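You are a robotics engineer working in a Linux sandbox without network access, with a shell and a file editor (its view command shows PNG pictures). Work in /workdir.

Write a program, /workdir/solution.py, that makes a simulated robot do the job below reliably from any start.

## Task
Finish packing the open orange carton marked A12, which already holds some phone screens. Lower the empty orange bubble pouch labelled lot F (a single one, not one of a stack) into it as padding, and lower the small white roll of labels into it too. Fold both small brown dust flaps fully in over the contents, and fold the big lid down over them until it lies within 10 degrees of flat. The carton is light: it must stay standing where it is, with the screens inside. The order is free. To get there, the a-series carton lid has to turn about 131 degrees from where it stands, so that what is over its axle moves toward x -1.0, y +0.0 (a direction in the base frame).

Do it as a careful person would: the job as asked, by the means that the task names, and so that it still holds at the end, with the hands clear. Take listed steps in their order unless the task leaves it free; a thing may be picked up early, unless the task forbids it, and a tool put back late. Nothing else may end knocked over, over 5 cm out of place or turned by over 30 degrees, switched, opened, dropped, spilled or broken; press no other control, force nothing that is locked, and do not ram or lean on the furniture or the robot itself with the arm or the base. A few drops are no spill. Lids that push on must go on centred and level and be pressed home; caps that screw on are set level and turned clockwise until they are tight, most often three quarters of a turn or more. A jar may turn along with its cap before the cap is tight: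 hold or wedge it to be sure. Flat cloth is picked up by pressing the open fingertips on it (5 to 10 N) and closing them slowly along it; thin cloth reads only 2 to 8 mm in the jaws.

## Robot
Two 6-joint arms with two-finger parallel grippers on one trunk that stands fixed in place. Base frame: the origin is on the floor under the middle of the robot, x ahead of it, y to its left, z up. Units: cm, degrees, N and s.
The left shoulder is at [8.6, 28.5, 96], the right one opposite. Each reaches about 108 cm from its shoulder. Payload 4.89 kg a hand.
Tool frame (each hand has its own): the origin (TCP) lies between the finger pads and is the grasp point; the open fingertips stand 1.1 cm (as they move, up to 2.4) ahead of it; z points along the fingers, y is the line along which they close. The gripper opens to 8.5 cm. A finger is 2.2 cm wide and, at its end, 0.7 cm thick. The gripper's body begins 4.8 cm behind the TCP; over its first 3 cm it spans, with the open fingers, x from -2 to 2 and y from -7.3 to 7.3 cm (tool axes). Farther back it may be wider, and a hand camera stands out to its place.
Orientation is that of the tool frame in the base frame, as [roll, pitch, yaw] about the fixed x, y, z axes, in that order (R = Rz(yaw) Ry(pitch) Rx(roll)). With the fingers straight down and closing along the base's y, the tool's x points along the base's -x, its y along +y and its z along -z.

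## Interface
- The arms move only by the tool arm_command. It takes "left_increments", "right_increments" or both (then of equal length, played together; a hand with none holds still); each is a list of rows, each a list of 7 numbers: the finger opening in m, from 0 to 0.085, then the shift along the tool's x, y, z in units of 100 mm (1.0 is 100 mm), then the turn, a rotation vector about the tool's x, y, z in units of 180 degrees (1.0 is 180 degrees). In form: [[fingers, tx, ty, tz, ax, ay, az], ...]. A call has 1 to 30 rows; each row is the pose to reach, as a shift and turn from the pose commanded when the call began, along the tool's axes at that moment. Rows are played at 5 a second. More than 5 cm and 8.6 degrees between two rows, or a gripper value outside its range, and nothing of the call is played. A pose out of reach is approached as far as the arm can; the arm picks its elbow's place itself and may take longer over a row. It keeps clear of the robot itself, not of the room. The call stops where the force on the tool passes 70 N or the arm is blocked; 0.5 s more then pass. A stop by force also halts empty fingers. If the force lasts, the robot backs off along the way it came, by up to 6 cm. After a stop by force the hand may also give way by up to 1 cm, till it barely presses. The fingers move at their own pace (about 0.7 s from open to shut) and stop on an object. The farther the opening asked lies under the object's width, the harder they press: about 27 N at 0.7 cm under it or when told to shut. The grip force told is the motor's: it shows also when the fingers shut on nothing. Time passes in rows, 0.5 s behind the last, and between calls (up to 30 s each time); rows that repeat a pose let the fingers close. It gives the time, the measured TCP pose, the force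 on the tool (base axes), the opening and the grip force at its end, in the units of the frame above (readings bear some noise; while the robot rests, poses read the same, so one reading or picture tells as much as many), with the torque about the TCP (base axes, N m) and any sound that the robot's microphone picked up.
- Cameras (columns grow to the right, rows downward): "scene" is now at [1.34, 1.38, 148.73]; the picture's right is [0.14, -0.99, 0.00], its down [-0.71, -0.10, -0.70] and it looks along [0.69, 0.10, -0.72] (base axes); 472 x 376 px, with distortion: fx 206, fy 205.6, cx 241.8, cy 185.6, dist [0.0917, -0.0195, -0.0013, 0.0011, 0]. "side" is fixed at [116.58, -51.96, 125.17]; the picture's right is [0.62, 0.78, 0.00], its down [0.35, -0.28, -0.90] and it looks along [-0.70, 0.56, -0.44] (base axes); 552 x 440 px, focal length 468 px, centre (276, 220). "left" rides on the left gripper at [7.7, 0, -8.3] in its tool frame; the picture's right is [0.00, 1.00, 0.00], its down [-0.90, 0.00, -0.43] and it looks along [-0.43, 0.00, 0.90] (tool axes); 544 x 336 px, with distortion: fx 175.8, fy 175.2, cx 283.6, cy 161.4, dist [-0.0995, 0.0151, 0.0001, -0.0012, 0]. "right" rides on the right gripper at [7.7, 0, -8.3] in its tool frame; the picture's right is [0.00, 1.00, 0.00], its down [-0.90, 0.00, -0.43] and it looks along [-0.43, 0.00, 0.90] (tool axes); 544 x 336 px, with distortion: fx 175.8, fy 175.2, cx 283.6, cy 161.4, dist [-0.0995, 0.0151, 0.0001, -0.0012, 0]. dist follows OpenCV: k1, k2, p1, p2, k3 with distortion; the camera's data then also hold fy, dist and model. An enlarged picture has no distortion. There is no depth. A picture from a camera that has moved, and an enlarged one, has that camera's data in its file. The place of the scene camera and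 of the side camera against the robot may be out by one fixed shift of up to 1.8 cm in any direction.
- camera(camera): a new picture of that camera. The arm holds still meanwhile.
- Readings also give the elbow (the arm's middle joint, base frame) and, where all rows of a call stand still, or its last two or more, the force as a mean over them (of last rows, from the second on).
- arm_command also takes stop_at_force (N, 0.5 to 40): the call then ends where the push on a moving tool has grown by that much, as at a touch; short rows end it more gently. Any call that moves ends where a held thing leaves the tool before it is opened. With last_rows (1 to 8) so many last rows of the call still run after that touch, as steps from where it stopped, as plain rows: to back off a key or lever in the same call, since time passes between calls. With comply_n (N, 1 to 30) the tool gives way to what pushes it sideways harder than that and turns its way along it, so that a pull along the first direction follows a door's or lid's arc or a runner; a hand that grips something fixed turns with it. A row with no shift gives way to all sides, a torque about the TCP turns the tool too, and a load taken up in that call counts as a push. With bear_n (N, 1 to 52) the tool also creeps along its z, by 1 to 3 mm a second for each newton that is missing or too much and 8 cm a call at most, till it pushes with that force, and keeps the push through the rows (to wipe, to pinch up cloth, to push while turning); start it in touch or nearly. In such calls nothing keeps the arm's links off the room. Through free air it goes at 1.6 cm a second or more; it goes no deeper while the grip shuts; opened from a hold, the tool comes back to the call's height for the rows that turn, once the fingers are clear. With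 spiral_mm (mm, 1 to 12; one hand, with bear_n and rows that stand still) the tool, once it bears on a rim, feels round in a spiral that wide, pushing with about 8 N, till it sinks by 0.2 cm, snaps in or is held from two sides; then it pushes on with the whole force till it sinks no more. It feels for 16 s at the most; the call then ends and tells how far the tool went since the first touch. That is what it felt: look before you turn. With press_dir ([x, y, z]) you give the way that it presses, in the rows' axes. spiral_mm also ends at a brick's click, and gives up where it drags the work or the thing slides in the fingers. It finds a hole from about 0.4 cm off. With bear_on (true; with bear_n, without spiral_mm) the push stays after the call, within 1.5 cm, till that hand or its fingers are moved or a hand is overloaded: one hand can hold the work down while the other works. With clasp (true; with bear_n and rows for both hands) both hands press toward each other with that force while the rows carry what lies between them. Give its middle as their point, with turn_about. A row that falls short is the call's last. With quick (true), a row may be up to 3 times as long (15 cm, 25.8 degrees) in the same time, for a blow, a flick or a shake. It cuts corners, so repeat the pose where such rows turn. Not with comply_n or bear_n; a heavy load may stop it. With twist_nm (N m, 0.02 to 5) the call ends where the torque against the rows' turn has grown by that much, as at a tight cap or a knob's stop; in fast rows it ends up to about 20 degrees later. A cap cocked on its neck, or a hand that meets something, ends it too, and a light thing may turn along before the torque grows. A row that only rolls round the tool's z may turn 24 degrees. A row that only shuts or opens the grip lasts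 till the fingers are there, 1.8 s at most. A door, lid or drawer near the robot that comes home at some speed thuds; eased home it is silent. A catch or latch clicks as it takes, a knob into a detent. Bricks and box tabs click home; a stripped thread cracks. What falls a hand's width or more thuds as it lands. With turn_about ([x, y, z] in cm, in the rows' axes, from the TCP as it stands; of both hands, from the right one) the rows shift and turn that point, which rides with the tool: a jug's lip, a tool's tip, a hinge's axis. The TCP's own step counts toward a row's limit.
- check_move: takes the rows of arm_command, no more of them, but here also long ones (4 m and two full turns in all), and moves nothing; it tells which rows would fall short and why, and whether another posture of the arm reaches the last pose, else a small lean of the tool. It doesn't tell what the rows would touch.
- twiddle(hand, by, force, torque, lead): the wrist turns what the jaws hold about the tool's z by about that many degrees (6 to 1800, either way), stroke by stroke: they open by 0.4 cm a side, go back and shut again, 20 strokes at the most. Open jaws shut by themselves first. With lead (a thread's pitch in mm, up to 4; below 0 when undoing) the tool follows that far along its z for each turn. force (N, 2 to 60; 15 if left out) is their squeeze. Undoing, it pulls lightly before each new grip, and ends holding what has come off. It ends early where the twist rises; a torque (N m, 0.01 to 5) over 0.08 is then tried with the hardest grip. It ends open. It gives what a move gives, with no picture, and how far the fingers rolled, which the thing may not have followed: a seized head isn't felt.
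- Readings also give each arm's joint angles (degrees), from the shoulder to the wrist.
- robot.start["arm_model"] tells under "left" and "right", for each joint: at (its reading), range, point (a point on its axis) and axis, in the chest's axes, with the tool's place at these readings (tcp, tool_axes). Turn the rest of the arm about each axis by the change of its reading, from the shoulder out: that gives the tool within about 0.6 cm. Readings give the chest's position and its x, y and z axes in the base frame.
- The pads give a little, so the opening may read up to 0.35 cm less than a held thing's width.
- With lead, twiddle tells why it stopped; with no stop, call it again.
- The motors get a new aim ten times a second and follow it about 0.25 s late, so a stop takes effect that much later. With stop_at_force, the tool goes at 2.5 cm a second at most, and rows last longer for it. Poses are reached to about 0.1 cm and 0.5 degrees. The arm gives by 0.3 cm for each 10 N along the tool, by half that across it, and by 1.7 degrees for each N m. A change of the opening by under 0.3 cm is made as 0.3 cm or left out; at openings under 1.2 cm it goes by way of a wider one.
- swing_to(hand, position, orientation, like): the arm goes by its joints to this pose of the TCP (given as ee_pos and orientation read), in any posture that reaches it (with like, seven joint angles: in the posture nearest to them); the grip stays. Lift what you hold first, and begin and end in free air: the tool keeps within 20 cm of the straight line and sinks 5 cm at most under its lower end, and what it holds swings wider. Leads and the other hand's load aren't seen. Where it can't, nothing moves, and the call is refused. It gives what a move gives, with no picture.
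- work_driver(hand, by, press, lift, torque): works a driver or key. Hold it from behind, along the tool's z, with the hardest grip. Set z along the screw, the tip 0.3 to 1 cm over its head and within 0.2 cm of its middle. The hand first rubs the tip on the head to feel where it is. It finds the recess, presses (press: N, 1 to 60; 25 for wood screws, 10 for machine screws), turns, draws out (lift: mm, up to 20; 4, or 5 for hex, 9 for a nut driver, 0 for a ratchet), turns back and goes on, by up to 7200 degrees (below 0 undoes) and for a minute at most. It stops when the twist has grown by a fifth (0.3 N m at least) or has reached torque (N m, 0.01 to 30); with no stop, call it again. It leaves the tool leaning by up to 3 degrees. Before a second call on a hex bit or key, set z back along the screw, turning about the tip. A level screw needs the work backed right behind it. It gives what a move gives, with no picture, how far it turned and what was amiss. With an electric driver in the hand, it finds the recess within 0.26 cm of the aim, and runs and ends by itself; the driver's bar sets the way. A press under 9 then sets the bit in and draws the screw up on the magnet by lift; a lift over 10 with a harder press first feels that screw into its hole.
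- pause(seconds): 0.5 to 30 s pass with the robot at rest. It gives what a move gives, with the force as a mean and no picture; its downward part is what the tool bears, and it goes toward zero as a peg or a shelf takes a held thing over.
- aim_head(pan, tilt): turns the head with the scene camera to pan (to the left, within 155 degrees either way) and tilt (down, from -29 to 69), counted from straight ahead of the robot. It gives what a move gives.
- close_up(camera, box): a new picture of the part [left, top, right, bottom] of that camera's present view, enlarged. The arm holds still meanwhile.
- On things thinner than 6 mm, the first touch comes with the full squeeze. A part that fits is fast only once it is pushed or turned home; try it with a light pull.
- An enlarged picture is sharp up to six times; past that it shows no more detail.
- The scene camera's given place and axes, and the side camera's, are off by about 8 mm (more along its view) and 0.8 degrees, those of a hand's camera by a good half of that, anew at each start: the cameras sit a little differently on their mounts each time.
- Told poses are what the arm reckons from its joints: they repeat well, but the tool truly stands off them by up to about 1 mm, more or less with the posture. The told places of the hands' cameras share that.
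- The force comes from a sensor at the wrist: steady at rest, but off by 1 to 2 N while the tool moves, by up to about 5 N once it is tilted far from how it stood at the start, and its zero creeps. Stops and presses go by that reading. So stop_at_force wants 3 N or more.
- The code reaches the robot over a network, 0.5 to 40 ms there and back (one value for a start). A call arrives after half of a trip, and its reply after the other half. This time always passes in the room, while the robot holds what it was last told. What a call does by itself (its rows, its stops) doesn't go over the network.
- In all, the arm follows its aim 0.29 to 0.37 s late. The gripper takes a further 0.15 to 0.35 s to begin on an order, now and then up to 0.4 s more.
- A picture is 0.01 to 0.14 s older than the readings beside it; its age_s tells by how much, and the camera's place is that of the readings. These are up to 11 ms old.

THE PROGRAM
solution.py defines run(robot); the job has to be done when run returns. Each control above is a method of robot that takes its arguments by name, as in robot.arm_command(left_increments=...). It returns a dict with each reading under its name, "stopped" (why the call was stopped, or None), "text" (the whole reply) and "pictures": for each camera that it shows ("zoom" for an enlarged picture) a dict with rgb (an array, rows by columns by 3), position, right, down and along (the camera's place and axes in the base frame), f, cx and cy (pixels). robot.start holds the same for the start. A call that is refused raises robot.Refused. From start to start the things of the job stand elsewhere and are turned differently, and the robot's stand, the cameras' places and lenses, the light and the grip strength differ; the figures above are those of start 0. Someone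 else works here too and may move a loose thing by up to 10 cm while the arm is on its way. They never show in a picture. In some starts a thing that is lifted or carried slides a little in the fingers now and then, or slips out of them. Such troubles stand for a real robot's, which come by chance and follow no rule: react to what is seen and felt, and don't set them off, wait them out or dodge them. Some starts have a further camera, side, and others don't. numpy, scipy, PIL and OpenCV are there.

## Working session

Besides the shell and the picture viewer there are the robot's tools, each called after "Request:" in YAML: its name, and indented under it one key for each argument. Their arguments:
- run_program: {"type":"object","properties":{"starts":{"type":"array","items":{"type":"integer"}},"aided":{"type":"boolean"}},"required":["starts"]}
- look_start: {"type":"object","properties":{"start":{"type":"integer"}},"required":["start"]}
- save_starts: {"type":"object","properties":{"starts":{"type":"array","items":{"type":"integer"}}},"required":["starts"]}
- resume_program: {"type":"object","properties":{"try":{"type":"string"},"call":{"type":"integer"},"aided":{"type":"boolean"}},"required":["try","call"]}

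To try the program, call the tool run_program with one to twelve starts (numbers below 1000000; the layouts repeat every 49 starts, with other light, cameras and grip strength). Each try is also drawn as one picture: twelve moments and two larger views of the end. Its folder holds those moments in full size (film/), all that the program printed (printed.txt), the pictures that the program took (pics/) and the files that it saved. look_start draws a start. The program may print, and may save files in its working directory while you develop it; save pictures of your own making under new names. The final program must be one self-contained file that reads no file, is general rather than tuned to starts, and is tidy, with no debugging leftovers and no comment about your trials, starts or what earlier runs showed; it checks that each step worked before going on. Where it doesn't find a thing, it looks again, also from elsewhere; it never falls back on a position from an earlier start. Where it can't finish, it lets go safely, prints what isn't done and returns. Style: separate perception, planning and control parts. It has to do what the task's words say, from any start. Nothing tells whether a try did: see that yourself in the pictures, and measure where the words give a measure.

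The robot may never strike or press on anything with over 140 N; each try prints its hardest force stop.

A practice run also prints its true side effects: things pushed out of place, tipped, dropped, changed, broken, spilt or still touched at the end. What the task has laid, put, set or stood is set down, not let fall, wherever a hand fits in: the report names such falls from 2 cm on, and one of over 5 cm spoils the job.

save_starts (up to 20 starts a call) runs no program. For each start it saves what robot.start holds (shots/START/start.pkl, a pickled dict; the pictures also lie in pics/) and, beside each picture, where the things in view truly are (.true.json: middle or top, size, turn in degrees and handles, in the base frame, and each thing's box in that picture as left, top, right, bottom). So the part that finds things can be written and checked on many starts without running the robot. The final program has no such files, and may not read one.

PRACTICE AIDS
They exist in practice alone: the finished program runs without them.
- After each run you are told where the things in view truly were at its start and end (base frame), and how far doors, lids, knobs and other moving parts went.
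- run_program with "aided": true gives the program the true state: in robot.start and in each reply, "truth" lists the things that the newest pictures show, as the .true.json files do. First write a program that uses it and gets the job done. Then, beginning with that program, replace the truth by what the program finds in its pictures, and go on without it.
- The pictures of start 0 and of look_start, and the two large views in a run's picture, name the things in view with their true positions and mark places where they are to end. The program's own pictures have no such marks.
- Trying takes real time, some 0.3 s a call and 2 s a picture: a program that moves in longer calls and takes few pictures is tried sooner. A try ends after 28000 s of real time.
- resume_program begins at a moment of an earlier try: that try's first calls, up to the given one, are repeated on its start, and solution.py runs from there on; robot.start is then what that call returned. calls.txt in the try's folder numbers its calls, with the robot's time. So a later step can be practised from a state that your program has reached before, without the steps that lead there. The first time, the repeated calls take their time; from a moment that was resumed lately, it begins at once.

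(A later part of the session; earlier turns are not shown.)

```bash
cd /workdir && ls && wc -l src/*.py dev/*.py && cat src/10_model.py
```

```text
dev
pics
runs
shots
solution.py
src
start0
v
  320 src/10_model.py
   39 src/20_perception.py
  408 src/30_planning.py
   85 src/40_control.py
  248 src/50_job.py
   16 dev/aided.py
   22 dev/base.py
   22 dev/e1.py
   20 dev/e2.py
   23 dev/e3.py
   22 dev/e4.py
   16 dev/e5.py
   14 dev/e6.py
   34 dev/e7.py
   20 dev/e8.py
   30 dev/feas.py
    8 dev/feas2.py
   70 dev/lib0.py
   69 dev/log.py
    8 dev/m.py
   13 dev/mont.py
   25 dev/neck.py
   41 dev/neck2.py
   30 dev/neck3.py
    9 dev/ov.py
   15 dev/ovg.py
   10 dev/show.py
   15 dev/summ.py
   17 dev/why.py
 1669 total
"""Pack the open carton: lay the pouch and the label roll in it, fold both dust flaps, shut the lid.

Parts, in this order: models (what the things and the robot look like), perception (pictures to
places), planning (places to hand paths), control (hand paths to robot calls) and the job itself.
Units are cm, degrees and N, in the robot's base frame.
"""
import heapq
import itertools
from dataclasses import dataclass, field, replace
from typing import NamedTuple

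import cv2
import numpy as np
from scipy.optimize import least_squares
from scipy.spatial.transform import Rotation

# ======================================================================================
# Models
# ======================================================================================

X, Y, Z = np.eye(3)

BENCH_Z = 75.0

CARTON_WIDTH, CARTON_LENGTH, CARTON_HEIGHT = 10.2, 19.1, 10.3
RIM_Z = BENCH_Z + CARTON_HEIGHT
SCREENS_Z = BENCH_Z + 1.5
CARD = 0.2
LID_LENGTH, TUCK_LENGTH, TUCK_ANGLE = 9.85, 2.0, 18.0
FLAP_LENGTH, FLAP_WIDTH = 4.45, 9.4

ROLL, POUCH = "roll", "pouch"
POUCH_WIDTH, POUCH_LENGTH, POUCH_HEIGHT = 9.4, 18.2, 0.8
ROLL_RADIUS, ROLL_HEIGHT, CORE_RADIUS = 4.0, 3.6, 1.2

# The lamp's gooseneck and head, from the point of the bench under its clamp.
LAMP_NECK = np.array([[0.0, 0.0, 2.4], [0.4, 0.0, 5.0], [1.5, 1.0, 12.0], [3.9, 5.3, 20.0],
                      [7.1, 12.7, 29.0], [11.8, 22.5, 38.0], [16.0, 26.7, 45.0],
                      [18.4, 26.9, 51.0], [19.4, 25.8, 54.3], [19.7, 22.3, 55.0]])
LAMP_NECK_RADIUS = 0.7
LAMP_BALLS = np.array([[22.0, 17.5, 53.3, 6.0], [1.5, 0.0, 0.0, 5.5]])

OPEN = 8.5
PAD_HALF_WIDTH = 1.1
CAMERA_AT = np.array([7.7, 0.0, -8.3])


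class Pose(NamedTuple):
    """The place of a tool: the TCP, and the tool's axes as columns."""
    p: np.ndarray
    R: np.ndarray

    def moved(self, shift):
        return Pose(self.p + shift, self.R)


class Plate(NamedTuple):
    """A rectangle of card; its axes are rows: along its two sides, then its outer normal."""
    middle: np.ndarray
    axes: np.ndarray
    half: np.ndarray

    def local(self, points):
        return (points - self.middle) @ self.axes.T

    def distance(self, points):
        beyond = np.abs(self.local(points)) - self.half
        return np.linalg.norm(np.maximum(beyond, 0), axis=-1) + np.minimum(beyond.max(-1), 0)

    def point(self, a, b):
        """The point at a and b, which run from -1 to 1 over the two sides."""
        return (self.middle + np.multiply.outer(a, self.half[0] * self.axes[0])
                + np.multiply.outer(b, self.half[1] * self.axes[1]))


def unit(v):
    return v / np.linalg.norm(v, axis=-1, keepdims=True)


def wrap(degrees):
    return (degrees + 180) % 360 - 180


def heading(yaw):
    return np.array([np.cos(np.radians(yaw)), np.sin(np.radians(yaw)), 0.0])


def bearing(v):
    return np.degrees(np.arctan2(v[..., 1], v[..., 0]))


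def turn(axis, degrees):
    return Rotation.from_rotvec(np.multiply.outer(np.radians(degrees), axis)).as_matrix()


def angle_between(A, B):
    return np.degrees(np.arccos(np.clip((np.sum(A * B) - 1) / 2, -1, 1)))


def hand_axes(yaw, tilt=0.0, side=0.0):
    """Fingers down with the camera looking toward yaw, then leant over the camera and sideways."""
    return turn(Z, yaw) @ np.diag([-1.0, 1.0, -1.0]) @ turn(Y, -tilt) @ turn(X, side)


def fingertip_reach(opening):
    """How far the fingertips stand ahead of the TCP; they swing back as they open."""
    return np.sqrt(5.7 ** 2 - (opening / 2 - 0.6) ** 2) - 3.3


def chain(points, spacing):
    """Evenly spaced points along a polyline."""
    run = np.r_[0, np.cumsum(np.linalg.norm(np.diff(points, axis=0), axis=1))]
    at = np.linspace(0, run[-1], int(np.ceil(run[-1] / spacing)) + 1)
    return np.stack([np.interp(at, run, column) for column in np.transpose(points)], axis=1)


def rectangle(middle, yaw, length, width):
    return np.array([middle + a * length / 2 * heading(yaw) + b * width / 2 * heading(yaw + 90)
                     for a, b in ((1, 1), (-1, 1), (-1, -1), (1, -1))])


def hinged_plate(hinge, outward, angle, length, width):
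    """A panel on a level crease: shut it points against outward, at 90 degrees it stands up."""
    c, s = np.cos(np.radians(angle)), np.sin(np.radians(angle))
    radial, normal = s * Z - c * outward, c * Z + s * outward
    return Plate(hinge + radial * length / 2, np.array([radial, np.cross(Z, outward), normal]),
                 np.array([length, width, CARD / 2]) / 2)


@dataclass(frozen=True)
class Carton:
    """The carton; yaw points to the wall that bears the lid. Panels: two dust flaps, the lid."""
    middle: np.ndarray
    yaw: float
    angles: tuple = (140.0, 140.0, 135.0)

    LID = 2

    def with_angle(self, panel, angle):
        return replace(self, angles=self.angles[:panel] + (angle,) + self.angles[panel + 1:])

    def panel(self, index):
        if index == self.LID:
            outward = heading(self.yaw)
            hinge = self.middle + outward * CARTON_WIDTH / 2 + Z * (CARTON_HEIGHT + CARD)
            return hinged_plate(hinge, outward, self.angles[index], LID_LENGTH, CARTON_LENGTH - CARD)
        outward = heading(self.yaw + (-90, 90)[index])
        hinge = self.middle + outward * (CARTON_LENGTH - CARD / 2) / 2 + Z * CARTON_HEIGHT
        return hinged_plate(hinge, outward, self.angles[index], FLAP_LENGTH, FLAP_WIDTH)

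    def tuck(self):
        return hinged_plate(self.panel(self.LID).point(1, 0), heading(self.yaw),
                            self.angles[self.LID] - 90 + TUCK_ANGLE, TUCK_LENGTH, CARTON_LENGTH - 1)

    def walls(self):
        walls = []
        for quarter, (depth, width) in enumerate([(CARTON_WIDTH, CARTON_LENGTH),
                                                  (CARTON_LENGTH, CARTON_WIDTH)] * 2):
            outward = heading(self.yaw + 90 * quarter)
            foot = self.middle + outward * (depth - CARD / 2) / 2
            walls.append(hinged_plate(foot, outward, 90, CARTON_HEIGHT, width))
        return walls

    def plates(self):
        return [self.panel(index) for index in range(3)] + [self.tuck()] + self.walls()

    def footprint(self):
        return rectangle(self.middle, self.yaw + 90, CARTON_LENGTH, CARTON_WIDTH)


@dataclass(frozen=True)
class Item:
    """A loose thing on the bench: the point under its middle and the bearing of its length."""
    middle: np.ndarray
    yaw: float = 0.0


def footprint(thing, item):
    """Points along the outline of the roll or the pouch."""
    if thing == ROLL:
        return np.array([item.middle + ROLL_RADIUS * heading(yaw) for yaw in range(0, 360, 20)])
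    corners = rectangle(item.middle, item.yaw, POUCH_LENGTH, POUCH_WIDTH)
    return np.vstack([chain(np.array([a, b]), 2.0)[:-1] for a, b in zip(corners, np.roll(corners, -1, axis=0))])


def lamp_balls(foot, yaw):
    """The lamp as balls (x, y, z, radius)."""
    neck = chain(LAMP_NECK, 1.5)
    balls = np.vstack([np.c_[neck, np.full(len(neck), LAMP_NECK_RADIUS)], LAMP_BALLS])
    return np.c_[balls[:, :3] @ turn(Z, yaw).T + foot, balls[:, 3]]


def roll_balls(base):
    radius = ROLL_HEIGHT / 2
    return np.array([[*(base + Z * radius + (ROLL_RADIUS + 0.3 - radius) * heading(yaw)), radius]
                     for yaw in range(0, 360, 45)])


def hanging_pouch_balls(base, yaw):
    """A pouch pinched over base, as it will hang; yaw points across it."""
    return np.array([[*(base + across * heading(yaw) + side * out * heading(yaw + 90) + Z * up), 1.5]
                     for across in (-3.3, 0, 3.3) for side in (-1, 1)
                     for out, up in ((0, 2.5), (2.5, -0.5), (4.5, -2.8))])


def finger_balls(opening):
    """Both fingers as balls in the tool frame."""
    tip, half = fingertip_reach(opening), opening / 2
    pads = [[x, s * (half + 0.35), tip - 0.4, 0.4] for s in (-1, 1) for x in (-0.7, 0, 0.7)]
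    backs = [[x, s * (half + 0.7), tip - back, 0.65] for s in (-1, 1) for x in (-0.45, 0.45)
             for back in np.arange(1.1, 3.8, 0.5)]
    return np.array(pads + backs)


def body_balls(opening):
    """The gripper's links, housing and cameras as balls in the tool frame."""
    knuckle = np.array([0, opening / 2 + 2.6, fingertip_reach(opening) - 5.2])
    crank = np.array([0, 5.7 + opening / 11, -6.5 - opening / 3.6])
    link = chain(np.array([knuckle + [0, -1.7, 0.6], knuckle, crank]), 1.3)
    balls = [[x, s * y, z, 0.8] for _, y, z in link for s in (-1, 1) for x in (-0.6, 0.6)]
    balls += [[0, y, z, 2.0] for y, z in ((0, -5.0), (-1, -6.8), (1, -6.8), (-2.2, -8.6), (2.2, -8.6))]
    balls += [[x, y, -11.6, 1.2] for x, y, _ in 2.7 * np.array([heading(a) for a in range(0, 360, 45)])]
    balls += [[8.3, 0, -10.1, 2.1], [5.5, 0, -11.7, 1.0], [-4.3, 0, -9.7, 2.0], [-4.3, 0, -11.4, 2.0]]
    return np.array(balls + [[0, 0, -14.5, 3.9]])


GRIPPER_HULL = np.array([[0, 0, -5.0, 8.5], [5.0, 0, -10.5, 6.0], [0, 0, -12.0, 6.5]])


class Arm:
    """Closed-form kinematics of one arm in its elbow-up posture."""

    def __init__(self, name, start):
        model = start["arm_model"][name]
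        points = np.array(model["point"]) + start["chest position"]
        across = np.array(model["axis"][1])

        def length_in_plane(v):
            return np.linalg.norm(v - (v @ across) * across)

        self.name = name
        self.base = points[0]
        self.upper = length_in_plane(points[3] - points[1])
        self.fore = length_in_plane(points[4] - points[3])
        self.offset = (points[5] - points[0]) @ across
        self.wrist = np.linalg.norm(points[6] - points[5] - (points[6] - points[5]) @ np.array(
            model["axis"][6]) * np.array(model["axis"][6]))
        self.tool = abs((np.array(model["tcp"]) - model["point"][5]) @ np.array(model["axis"][6]))
        self.twist_limit = model["range"][6][1]

    def azimuth(self, centre):
        """The bearing of the arm's plane when its wrist's centre is there."""
        span = centre - self.base
        ratio = self.offset / np.linalg.norm(span[..., :2], axis=-1)
        return bearing(span) - np.degrees(np.arcsin(np.clip(ratio, -1, 1)))

    def links(self, P, R):
        """For n poses: the links as balls (n, m, 4), and how far (cm) each is from any limit."""
        pointing = R[:, :, 2]
        centre = P - self.tool * pointing
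        azimuth = np.radians(self.azimuth(centre))
        ahead = np.stack([np.cos(azimuth), np.sin(azimuth), 0 * azimuth], axis=1)
        across = np.cross(Z, ahead)
        axle = np.cross(pointing, across)
        bend = np.linalg.norm(axle, axis=1)
        axle = axle / np.maximum(bend, 1e-6)[:, None]
        second = centre - self.wrist * axle
        first = second - self.offset * across
        span = np.linalg.norm(first - self.base, axis=1)
        cosine = (self.upper ** 2 + span ** 2 - self.fore ** 2) / (2 * self.upper * span)
        rise = np.arcsin((first - self.base)[:, 2] / span) + np.arccos(np.clip(cosine, -1, 1))
        elbow = self.base + self.upper * (ahead * np.cos(rise)[:, None] + Z * np.sin(rise)[:, None])
        twist = np.degrees(np.arccos(np.clip(np.sum(-R[:, :, 0] * axle, axis=1), -1, 1)))
        slack = np.min([self.upper + self.fore - span, (span - 20) / 2,
                        (self.twist_limit - twist) / 4, (bend - 0.4) * 20], axis=0)
        inward = np.sign(self.offset) * across
        rods = [(self.base + 13.5 * inward, elbow + 13.5 * inward, 6.0, 7), (elbow, first, 4.4, 13),
                (first - 1.5 * inward, second, 4.2, 6), (second - 2 * axle, centre, 4.2, 5),
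                (centre - 2 * pointing, centre + 7 * pointing, 4.1, 4)]
        balls = [np.c_[a + (b - a) * t, np.full(len(P), radius)]
                 for a, b, radius, count in rods for t in np.linspace(0, 1, count)]
        return np.stack(balls, axis=1), slack

    def lean_and_yaw(self, pose):
        """An orientation as a lean from upright and a yaw, counted the way the wrist can turn."""
        pointing = pose.R[:, 2]
        axis = np.cross(-Z, pointing)
        lean = axis / max(np.linalg.norm(axis), 1e-9) * np.arccos(np.clip(-pointing[2], -1, 1))
        yaw = bearing(-(Rotation.from_rotvec(-lean).as_matrix() @ pose.R)[:, 0])
        azimuth = self.azimuth(pose.p - self.tool * pointing)
        return lean, azimuth + wrap(yaw - azimuth)

    def between(self, a, b, step=2.0, step_angle=5.0):
        """Evenly spaced poses after a, up to b."""
        (lean_a, yaw_a), (lean_b, yaw_b) = self.lean_and_yaw(a), self.lean_and_yaw(b)
        angle = np.hypot(np.degrees(np.linalg.norm(lean_b - lean_a)), yaw_b - yaw_a)
        count = max(1, int(np.ceil(max(np.linalg.norm(b.p - a.p) / step, angle / step_angle))))
        t = np.arange(1, count + 1) / count
        leans = Rotation.from_rotvec(lean_a + np.outer(t, lean_b - lean_a)).as_matrix()
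        axes = leans @ turn(Z, yaw_a + t * (yaw_b - yaw_a)) @ hand_axes(0)
        return [Pose(a.p + share * (b.p - a.p), R) for share, R in zip(t, axes)]

    def along(self, poses, step=2.0, step_angle=5.0):
        """The given poses with evenly spaced ones between them."""
        path = [poses[0]]
        for a, b in zip(poses, poses[1:]):
            path += self.between(a, b, step, step_angle)
        return path



@dataclass
class World:
    """What is known: the lamp as balls, the carton, what lies on the bench, each arm's tool pose."""
    hands: dict
    lamp: np.ndarray = field(default_factory=lambda: np.zeros((0, 4)))
    carton: Carton = None
    roll: Item = None
    pouch: Item = None
    bench: list = field(default_factory=list)
```

```bash
cd /workdir && cat src/20_perception.py src/30_planning.py
```

```text
# ======================================================================================
# Perception
# ======================================================================================


class View:
    """A picture with its camera's data; shift corrects the camera's place."""

    def __init__(self, picture, shift=0.0):
        self.rgb = picture["rgb"]
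        self.position = np.array(picture["position"]) + shift
        self.axes = np.array([picture["right"], picture["down"], picture["along"]])
        self.focal = np.array([picture["f"], picture.get("fy", picture["f"])])
        self.centre = np.array([picture["cx"], picture["cy"]])
        self.dist = np.array(picture.get("dist", np.zeros(5)))
        self.size = np.array(self.rgb.shape[1::-1])

    def project(self, points):
        """Pixel columns and rows; what lies behind or far beside the camera falls outside."""
        local = (points - self.position) @ self.axes.T
        flat = local[..., :2] / np.maximum(local[..., 2:], 1e-3)
        flat = flat / np.maximum(1, np.linalg.norm(flat, axis=-1, keepdims=True) / 6)
        x, y = flat[..., 0], flat[..., 1]
        k1, k2, p1, p2, k3 = self.dist
        r = x * x + y * y
        radial = 1 + r * (k1 + r * (k2 + r * k3))
        bent = np.stack([x * radial + 2 * p1 * x * y + p2 * (r + 2 * x * x),
                         y * radial + 2 * p2 * x * y + p1 * (r + 2 * y * y)], axis=-1)
        return self.centre + self.focal * bent

    def box_around(self, points):
        pixels = self.project(points)
        low, high = np.clip([pixels.min(axis=0), pixels.max(axis=0)], 0, self.size).astype(int)
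        return [*low.tolist(), *high.tolist()] if np.all(high - low > 16) else None


WORK_AREA = np.array([[x, y, BENCH_Z] for x in (54, 102) for y in (-42, 36)])


# ======================================================================================
# Planning
# ======================================================================================

TRANSIT_GAP, WORK_GAP = 2.0, 0.4      # between the hand and the carton or the roll
LAMP_GAP, ARM_GAP, LINK_GAP = 2.5, 3.0, 1.5
LINK_FLOOR = BENCH_Z + 6.5            # the links stay above the clutter and the chair
AMPLE = 2.0                           # more room than this makes a plan no better
HOVER = 10.0
PINCH_OPENING, POUCH_RELEASE, SLIDE_OPENING = 7.0, 5.0, 4.5
POUCH_BIAS = 0.3                      # toward the lid, which guides the pouch in
SLIDE_COST = 3.0
TILTS = range(-45, 46, 5)
NO_LOAD = np.zeros((0, 4))


def placed(balls, P, R):
    """Balls of the tool frame at n poses, as (n, m, 4)."""
    middles = np.einsum("nij,mj->nmi", R, balls[:, :3]) + P[:, None]
    return np.dstack([middles, np.broadcast_to(balls[:, 3], middles.shape[:2])])


def gap_to_balls(balls, others):
    gaps = np.full(len(balls), np.inf)
    for x, y, z, radius in others:
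        distance = np.sqrt((balls[..., 0] - x) ** 2 + (balls[..., 1] - y) ** 2 + (balls[..., 2] - z) ** 2)
        gaps = np.minimum(gaps, (distance - balls[..., 3]).min(axis=1) - radius)
    return gaps


def gap_to_plates(balls, plates):
    gaps = [(plate.distance(balls[..., :3]) - balls[..., 3]).min(axis=1) for plate in plates]
    return np.min(gaps + [np.full(len(balls), np.inf)], axis=0)


def in_tool_frame(balls, pose):
    return np.c_[(balls[:, :3] - pose.p) @ pose.R, balls[:, 3]]


class Space:
    """The room that one arm, with a given opening and load, has among the known things."""

    def __init__(self, arm, world, opening, load=NO_LOAD, fingers=None):
        self.arm, self.world, self.body, self.load = arm, world, body_balls(opening), load
        self.fingers = finger_balls(opening) if fingers is None else fingers
        others = [world.lamp + [0, 0, 0, LAMP_GAP]]
        for other, pose in world.hands.items():
            if other.name != arm.name:
                P, R = pose.p[None], pose.R[None]
                others += [balls[0] + [0, 0, 0, ARM_GAP]
                           for balls in (other.links(P, R)[0], placed(GRIPPER_HULL, P, R))]
        self.obstacles = np.vstack(others)

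    def room(self, poses, gap=TRANSIT_GAP, touched=None):
        """For each pose the least spare distance; below zero it cannot be taken.

        touched names a thing that the fingers are to meet there.
        """
        P = np.reshape([pose.p for pose in poses], (-1, 3))
        R = np.reshape([pose.R for pose in poses], (-1, 3, 3))
        links, slack = self.arm.links(P, R)
        room = np.minimum(slack - 0.5, (links[..., 2] - links[..., 3]).min(axis=1) - LINK_FLOOR)
        alive = np.flatnonzero(room > -5)
        P, R, links = P[alive], R[alive], links[alive]
        body = placed(self.body, P, R)
        ends = placed(np.vstack([self.fingers, self.load]), P, R)
        hand = np.concatenate([body, ends], axis=1)
        weight = TRANSIT_GAP / gap if gap > WORK_GAP else 3.0
        limits = [room[alive], gap_to_balls(np.concatenate([links, hand], axis=1), self.obstacles),
                  2 * ((body[..., 2] - body[..., 3]).min(axis=1) - BENCH_Z - 1.0)]
        if gap > WORK_GAP:
            limits.append((ends[..., 2] - ends[..., 3]).min(axis=1) - BENCH_Z - gap)
        if self.world.carton is not None:
            plates = self.world.carton.plates()
            limits += [gap_to_plates(links, plates) - LINK_GAP, weight * (gap_to_plates(hand, plates) - gap)]
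        if self.world.roll is not None and touched != ROLL:
            limits.append(weight * (gap_to_balls(hand, roll_balls(self.world.roll.middle)) - gap))
        room[alive] = np.min(limits, axis=0)
        return room

    def rooms(self, paths, touched=None):
        """The least room along each of several working paths, which begin in free air."""
        rooms = self.room([path[0] for path in paths])
        for step in range(1, len(paths[0])):
            alive = np.flatnonzero(rooms >= 0)
            rooms[alive] = np.minimum(rooms[alive], self.room([paths[i][step] for i in alive], WORK_GAP, touched))
        return rooms

    def route(self, start, goal):
        """Corner poses of a short free path from start to goal, or None."""
        ends = self.room([start, goal])
        tolerance = np.minimum(ends, 0) - 0.1
        nodes = [start, goal] + self.waypoints(start, goal)
        places = np.array([node.p for node in nodes])

        def length(i, j):
            return np.linalg.norm(places[i] - places[j]) + 0.08 * angle_between(nodes[i].R, nodes[j].R) + 4

        def free(i, j):
            path = self.arm.between(nodes[i], nodes[j])
            near = np.array([[np.linalg.norm(pose.p - end.p) < 6 for end in (start, goal)] for pose in path])
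            return np.all(self.room(path) >= (near * tolerance).min(axis=1))

        to_go = [0 if i == 1 else length(i, 1) for i in range(len(nodes))]
        came_from, queue = {}, [(to_go[0], 0.0, 0, None)]
        for _ in range(1500):
            while queue and queue[0][2] in came_from:
                heapq.heappop(queue)
            if not queue:
                break
            _, spent, node, parent = heapq.heappop(queue)
            if parent is not None and not free(parent, node):
                continue
            came_from[node] = parent
            if node == 1:
                corners = []
                while node != 0:
                    corners.append(nodes[node])
                    node = came_from[node]
                return corners[::-1]
            for other in range(len(nodes)):
                if other not in came_from:
                    cost = spent + length(node, other)
                    heapq.heappush(queue, (cost + 1.3 * to_go[other], cost, other, node))
        return None

    def waypoints(self, start, goal):
        """Free poses that a route may pass; a load is not carried behind both ends of its way."""
        shifts = [Z * rise - X * back for rise in (0, 5, 10, 16) for back in (0, 8)][1:]
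        poses = [end.moved(shift) for end in (start, goal) for shift in shifts]
        poses += [end.moved(-end.R[:, 2] * back) for end in (start, goal) for back in (5, 10)]
        halfway = self.arm.between(start, goal)
        turns = [start.R, goal.R, halfway[len(halfway) // 2].R, hand_axes(0)]
        poses += [Pose(np.array([x, y, z], float), R) for x in (40, 52, 62, 72) for y in range(-45, 46, 15)
                  for z in (97, 107) for R in turns]
        if len(self.load):
            poses = [pose for pose in poses if pose.p[0] > min(start.p[0], goal.p[0]) - 3]
        return [pose for pose, room in zip(poses, self.room(poses)) if room > 0.3]


class Grasp(NamedTuple):
    cost: float
    arm: Arm
    tilt: float
    approach: list      # from the hovering pose to the grasp
    lifted: Pose


class Placing(NamedTuple):
    cost: float
    arm: Arm
    tilt: float
    lowering: list      # from over the carton to where the thing should touch down


class Transfer(NamedTuple):
    cost: float
    grasp: Grasp
    placing: Placing


class Slide(NamedTuple):
    """One way to slide a thing over the bench under the fingertips."""
    cost: float
    arm: Arm
    hover: Pose
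    touch: Pose
    way: list           # the shifts of the way's corners and of its end


def tightness(room):
    return 3 * (AMPLE - min(room, AMPLE))


def cheapest(plans):
    return min(plans, key=lambda plan: plan.cost, default=None)


def fingertips_on(point, R, opening):
    """The pose in which the lowest edge of the fingertips lies on point."""
    edge = [PAD_HALF_WIDTH * np.clip(-6 * R[2, 0], -1, 1), 0, fingertip_reach(opening)]
    return Pose(point - R @ edge, R)


def roll_hold(base, R):
    return Pose(base + Z * (ROLL_HEIGHT / 2 + 0.6), R)


def roll_grasps(arm, world, tilts):
    """The open fingers come down beside the roll's middle, where they have room, and slide to it."""
    keys = list(itertools.product(range(-180, 180, 20), tilts, (1, -1)))
    paths = []
    for yaw, tilt, side in keys:
        grasp = roll_hold(world.roll.middle, hand_axes(yaw, tilt))
        beside = grasp.moved(-side * 3.2 * heading(yaw))
        away = -grasp.R[:, 2] if side * tilt > 0 else Z
        paths.append([beside.moved(away * HOVER), beside.moved(away * HOVER / 2), beside, grasp,
                      grasp.moved(Z * 3.5 - side * 1.5 * heading(yaw))])
    rooms = Space(arm, world, OPEN).rooms(paths, touched=ROLL)
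    for (yaw, tilt, side), path, room in zip(keys, paths, rooms):
        if room >= 0:
            twist = abs(wrap(yaw - arm.azimuth(path[0].p)))
            cost = tightness(room) + 0.04 * abs(tilt - 10) + 0.01 * twist + (side < 0)
            yield Grasp(cost, arm, tilt, path[:-1], path[-1])


def pouch_grasps(arm, world, tilts):
    """The fingers come down on the pouch's middle and will close along its length."""
    keys = list(itertools.product((-90, 90), tilts))
    top = world.pouch.middle + Z * POUCH_HEIGHT
    pinches = [fingertips_on(top, hand_axes(world.pouch.yaw + quarter, tilt), PINCH_OPENING)
               for quarter, tilt in keys]
    paths = [[pinch.moved(Z * up) for up in (HOVER, HOVER / 2, 0)] for pinch in pinches]
    rooms = Space(arm, world, PINCH_OPENING).rooms(paths)
    for (_, tilt), path, room in zip(keys, paths, rooms):
        if room >= 0:
            yield Grasp(tightness(room) + 0.25 * max(0, abs(tilt) - 20) + (tilt < 0), arm, tilt, path, path[0])


def placings(arm, world, thing):
    """Ways down into the carton with the fingers closing along it, the roll's on the screens."""
    carton = world.carton
    keys = list(itertools.product((0, 180), range(-25, 36, 5), range(-15, 16, 5), (0, -1, 1)))
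    paths = []
    for flip, tilt, side, along in keys:
        R = hand_axes(carton.yaw + flip, tilt, side)
        spot = carton.middle + along * heading(carton.yaw + 90) + Z * (SCREENS_Z - BENCH_Z)
        if thing == ROLL:
            rest, rise = roll_hold(spot, R), 12.0
        else:
            spot = spot + POUCH_BIAS * heading(carton.yaw) + Z * (ROLL_HEIGHT + POUCH_HEIGHT)
            rest, rise = fingertips_on(spot, R, 1.0), 12.0
        paths.append([rest.moved(Z * up) for up in np.linspace(rise, -0.4, 6)])
    rooms = Space(arm, replace(world, roll=None), OPEN if thing == ROLL else POUCH_RELEASE).rooms(paths)
    for (_, tilt, side, along), path, room in zip(keys, paths, rooms):
        if room >= 0:
            cost = tightness(room) + abs(side) * (0.3 if thing == ROLL else 0.1) + abs(along)
            yield Placing(cost, arm, tilt, path[:-1] + [path[-1].moved(Z * 0.4)])


def transfers(world, thing, ways_in):
    """Grasps with placings that keep the thing level, or nearly so."""
    grasps, most_lean = (roll_grasps, 25) if thing == ROLL else (pouch_grasps, 15)
    for arm in world.hands:
        mine = [placing for placing in ways_in if placing.arm is arm]
        tilts = [tilt for tilt in TILTS if any(abs(tilt - placing.tilt) <= most_lean for placing in mine)]
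        for grasp in grasps(arm, world, tilts) if tilts else ():
            for placing in mine:
                lean = abs(placing.tilt - grasp.tilt)
                if lean <= most_lean:
                    yield Transfer(grasp.cost + placing.cost + 0.5 * lean, grasp, placing)


def slides(world, thing, way):
    top = getattr(world, thing).middle + Z * (ROLL_HEIGHT if thing == ROLL else POUCH_HEIGHT)
    keys = list(itertools.product(range(-180, 180, 30), range(-50, 51, 10)))
    touches = [fingertips_on(top, hand_axes(*key), SLIDE_OPENING) for key in keys]
    shifts = [Z * HOVER, Z * HOVER / 2, *chain(np.array([0 * Z, *way]), 4.0), way[-1] + Z * 5]
    paths = [[touch.moved(shift) for shift in shifts] for touch in touches]
    for arm in world.hands:
        rooms = Space(arm, world, SLIDE_OPENING).rooms(paths, touched=thing)
        for (_, tilt), path, room in zip(keys, paths, rooms):
            if room >= 0:
                cost = tightness(room) / 2 + 0.03 * abs(tilt) + 0.5 * (tilt < 0)
                yield Slide(cost, arm, path[0], path[2], way)


def free_ways(world, thing):
    """Ways, nearest end first, that keep a thing on the known part of the bench and off the others."""
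    outline = footprint(thing, getattr(world, thing))
    hull = cv2.convexHull(np.float32([point[:2] for point in world.bench]))
    others = [world.carton.footprint()] + [footprint(name, getattr(world, name))
                                           for name in (ROLL, POUCH) if name != thing and getattr(world, name)]

    def depths(polygon, shift):
        return [cv2.pointPolygonTest(polygon, point[:2].tolist(), True) for point in outline + shift]

    def gap(shift):
        return min(-max(depths(np.float32(other[:, :2]), shift)) for other in others)

    least = min(1.5, gap(0) - 0.2)
    grid = np.arange(-21.0, 22.0, 3.0)
    for end in sorted((X * x + Y * y for x in grid for y in grid if 0 < np.hypot(x, y) < 22), key=np.linalg.norm):
        if min(depths(hull, end)) > -1.5 and gap(end) > 1.5:
            ways = [way for way in ([end], [end * Y, end], [end * X, end])
                    if all(gap(shift) > least for shift in chain(np.array([0 * Z, *way]), 2.0))]
            yield from ways[:1]


def plan_packing(world, thing, may_slide=True):
    """The best Transfer; or a Slide, where the thing is much easier to take after it; or None."""
    ways_in = [placing for arm in world.hands for placing in placings(arm, world, thing)]
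    ways_in = [cheapest(group) for _, group in itertools.groupby(
        sorted(ways_in, key=lambda way: (way.arm.name, way.tilt)), key=lambda way: (way.arm.name, way.tilt))]
    if not ways_in:
        return None
    best = cheapest(transfers(world, thing, ways_in))
    least = best.cost if best else np.inf
    floor = cheapest(ways_in).cost
    item = getattr(world, thing)
    for way in free_ways(world, thing) if may_slide else ():
        effort = SLIDE_COST + 0.15 * np.linalg.norm(way[-1])
        if effort + floor + 2 > least:
            break
        after = replace(world, **{thing: replace(item, middle=item.middle + way[-1])})
        transfer = cheapest(transfers(after, thing, ways_in))
        if transfer and effort + transfer.cost < least:
            slide = cheapest(slides(world, thing, way))
            if slide and effort + transfer.cost + slide.cost < least:
                best, least = slide, effort + transfer.cost + slide.cost
                best_after.append(transfer)
    return best


best_after = []


class Look(NamedTuple):
    cost: float
    arm: Arm
    pose: Pose


def camera_pose(position, yaw, slant):
    """The tool pose that puts its camera at position and sees, clear of the fingers, a sight line
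    that runs toward yaw and slant degrees off straight down."""
    R = hand_axes(yaw, slant - 13)
    return Pose(position - R @ CAMERA_AT, R)


def looks(world, now, target, distance, slant, yaw=None):
    """Poses that show target; now holds the arms' present poses."""
    keys = list(itertools.product(range(-180, 180, 30), (slant - 12, slant, slant + 12), (1, 1.25)))
    poses = []
    for toward, lean, scale in keys:
        sight = np.sin(np.radians(lean)) * heading(toward) - np.cos(np.radians(lean)) * Z
        poses.append(camera_pose(target - scale * distance * sight, toward, lean))
    for arm in world.hands:
        for (toward, lean, scale), pose, room in zip(keys, poses, Space(arm, world, OPEN).room(poses)):
            if room >= 0:
                cost = (tightness(room) + 0.15 * abs(lean - slant) + 6 * (scale - 1)
                        + 0.04 * np.linalg.norm(pose.p - now[arm].p) + 0.01 * angle_between(pose.R, now[arm].R))
                yield Look(cost + (0 if yaw is None else 0.04 * abs(wrap(toward - yaw))), arm, pose)


class Fold(NamedTuple):
    """One way to push a panel shut with a finger."""
    cost: float
    arm: Arm
    opening: float
    hover: Pose
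    sweep: list         # from behind the open panel to just over the shut one


def against(carton, index, along, finger, R):
    """For n orientations, the poses that lay a finger (balls) on a panel's outer side, near its tip."""
    plate = carton.panel(index)
    if carton.angles[index] > 90:       # it leans out, and the finger meets its edge as if it stood up
        upright = carton.with_angle(index, 90).panel(index)
        plate = upright._replace(middle=upright.middle + plate.point(1, 0) - upright.point(1, 0))
    overlap = 1.5 if index == Carton.LID else 1.2
    tip = np.array([0, finger[:, 1].mean(), (finger[:, 2] + finger[:, 3]).max()])
    P = plate.point(1 - overlap / plate.half[0], along) - R @ tip
    balls = placed(finger, P, R)
    local = plate.local(balls[..., :3])
    reach = balls[..., 3] ** 2 - np.sum(np.maximum(np.abs(local[..., :2]) - plate.half[:2], 0) ** 2, axis=-1)
    offset = np.where(reach > 0, np.sqrt(np.abs(reach)) + plate.half[2] - local[..., 2], -np.inf).max(axis=1)
    return [Pose(p + shift * plate.axes[2], axes) for p, shift, axes in zip(P, offset, R)]


def folds(arm, world, index, along, side):
    """Pushes with the shut fingers (side 0) or, to reach farther, with one of the open ones."""
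    carton, start = world.carton, world.carton.angles[index]
    opening = OPEN * abs(side)
    fingers = finger_balls(opening)
    finger, idle = fingers[fingers[:, 1] * side >= 0], fingers[fingers[:, 1] * side < 0]
    leans = [(0, 0)] + list(itertools.product((12, 24, 36), range(0, 360, 30)))
    keys = list(itertools.product(range(0, 360, 45), leans))
    R = np.array([turn(heading(toward), lean) @ hand_axes(carton.yaw + yaw) for yaw, (lean, toward) in keys])
    back = 1.5 * carton.with_angle(index, min(start, 90)).panel(index).axes[2]
    descents = [[pose.moved(back + Z * up) for up in (6.5, 4, 2, 0)]
                for pose in against(carton, index, along, finger, R)]
    rooms = Space(arm, world, opening).rooms(descents)
    rooms = np.minimum(rooms, 20 * (0.97 - R[:, :, 2] @ carton.panel(index).axes[2]))
    sweeps = [descent[-1:] for descent in descents]
    for angle in np.linspace(start, 12, int(abs(start - 12) / 8) + 2):
        alive, turned = np.flatnonzero(rooms >= 0), carton.with_angle(index, angle)
        poses = against(turned, index, along, finger, R[alive])
        space = Space(arm, replace(world, carton=turned), opening, fingers=idle)
        rooms[alive] = np.minimum(rooms[alive], space.room(poses, WORK_GAP))
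        for i, pose in zip(alive, poses):
            sweeps[i].append(pose)
    for (yaw, (lean, _)), room, descent, sweep in zip(keys, rooms, descents, sweeps):
        if room >= 0:
            cost = (tightness(room) + 0.05 * lean + (yaw % 90 != 0) + 6 * abs(along) + 3 * abs(side)
                    + 0.01 * angle_between(world.hands[arm].R, descent[0].R))
            yield Fold(cost, arm, opening, descent[0], sweep)


def plan_fold(world, index):
    best = None
    for side, along in itertools.product((0, 1, -1), (0, -0.35, 0.35)):
        for arm in world.hands:
            if best is None or best.cost > 6 * abs(along) + 3 * abs(side) + 1:
                best = cheapest([*folds(arm, world, index, along, side), *[best] * bool(best)])
    return best
```

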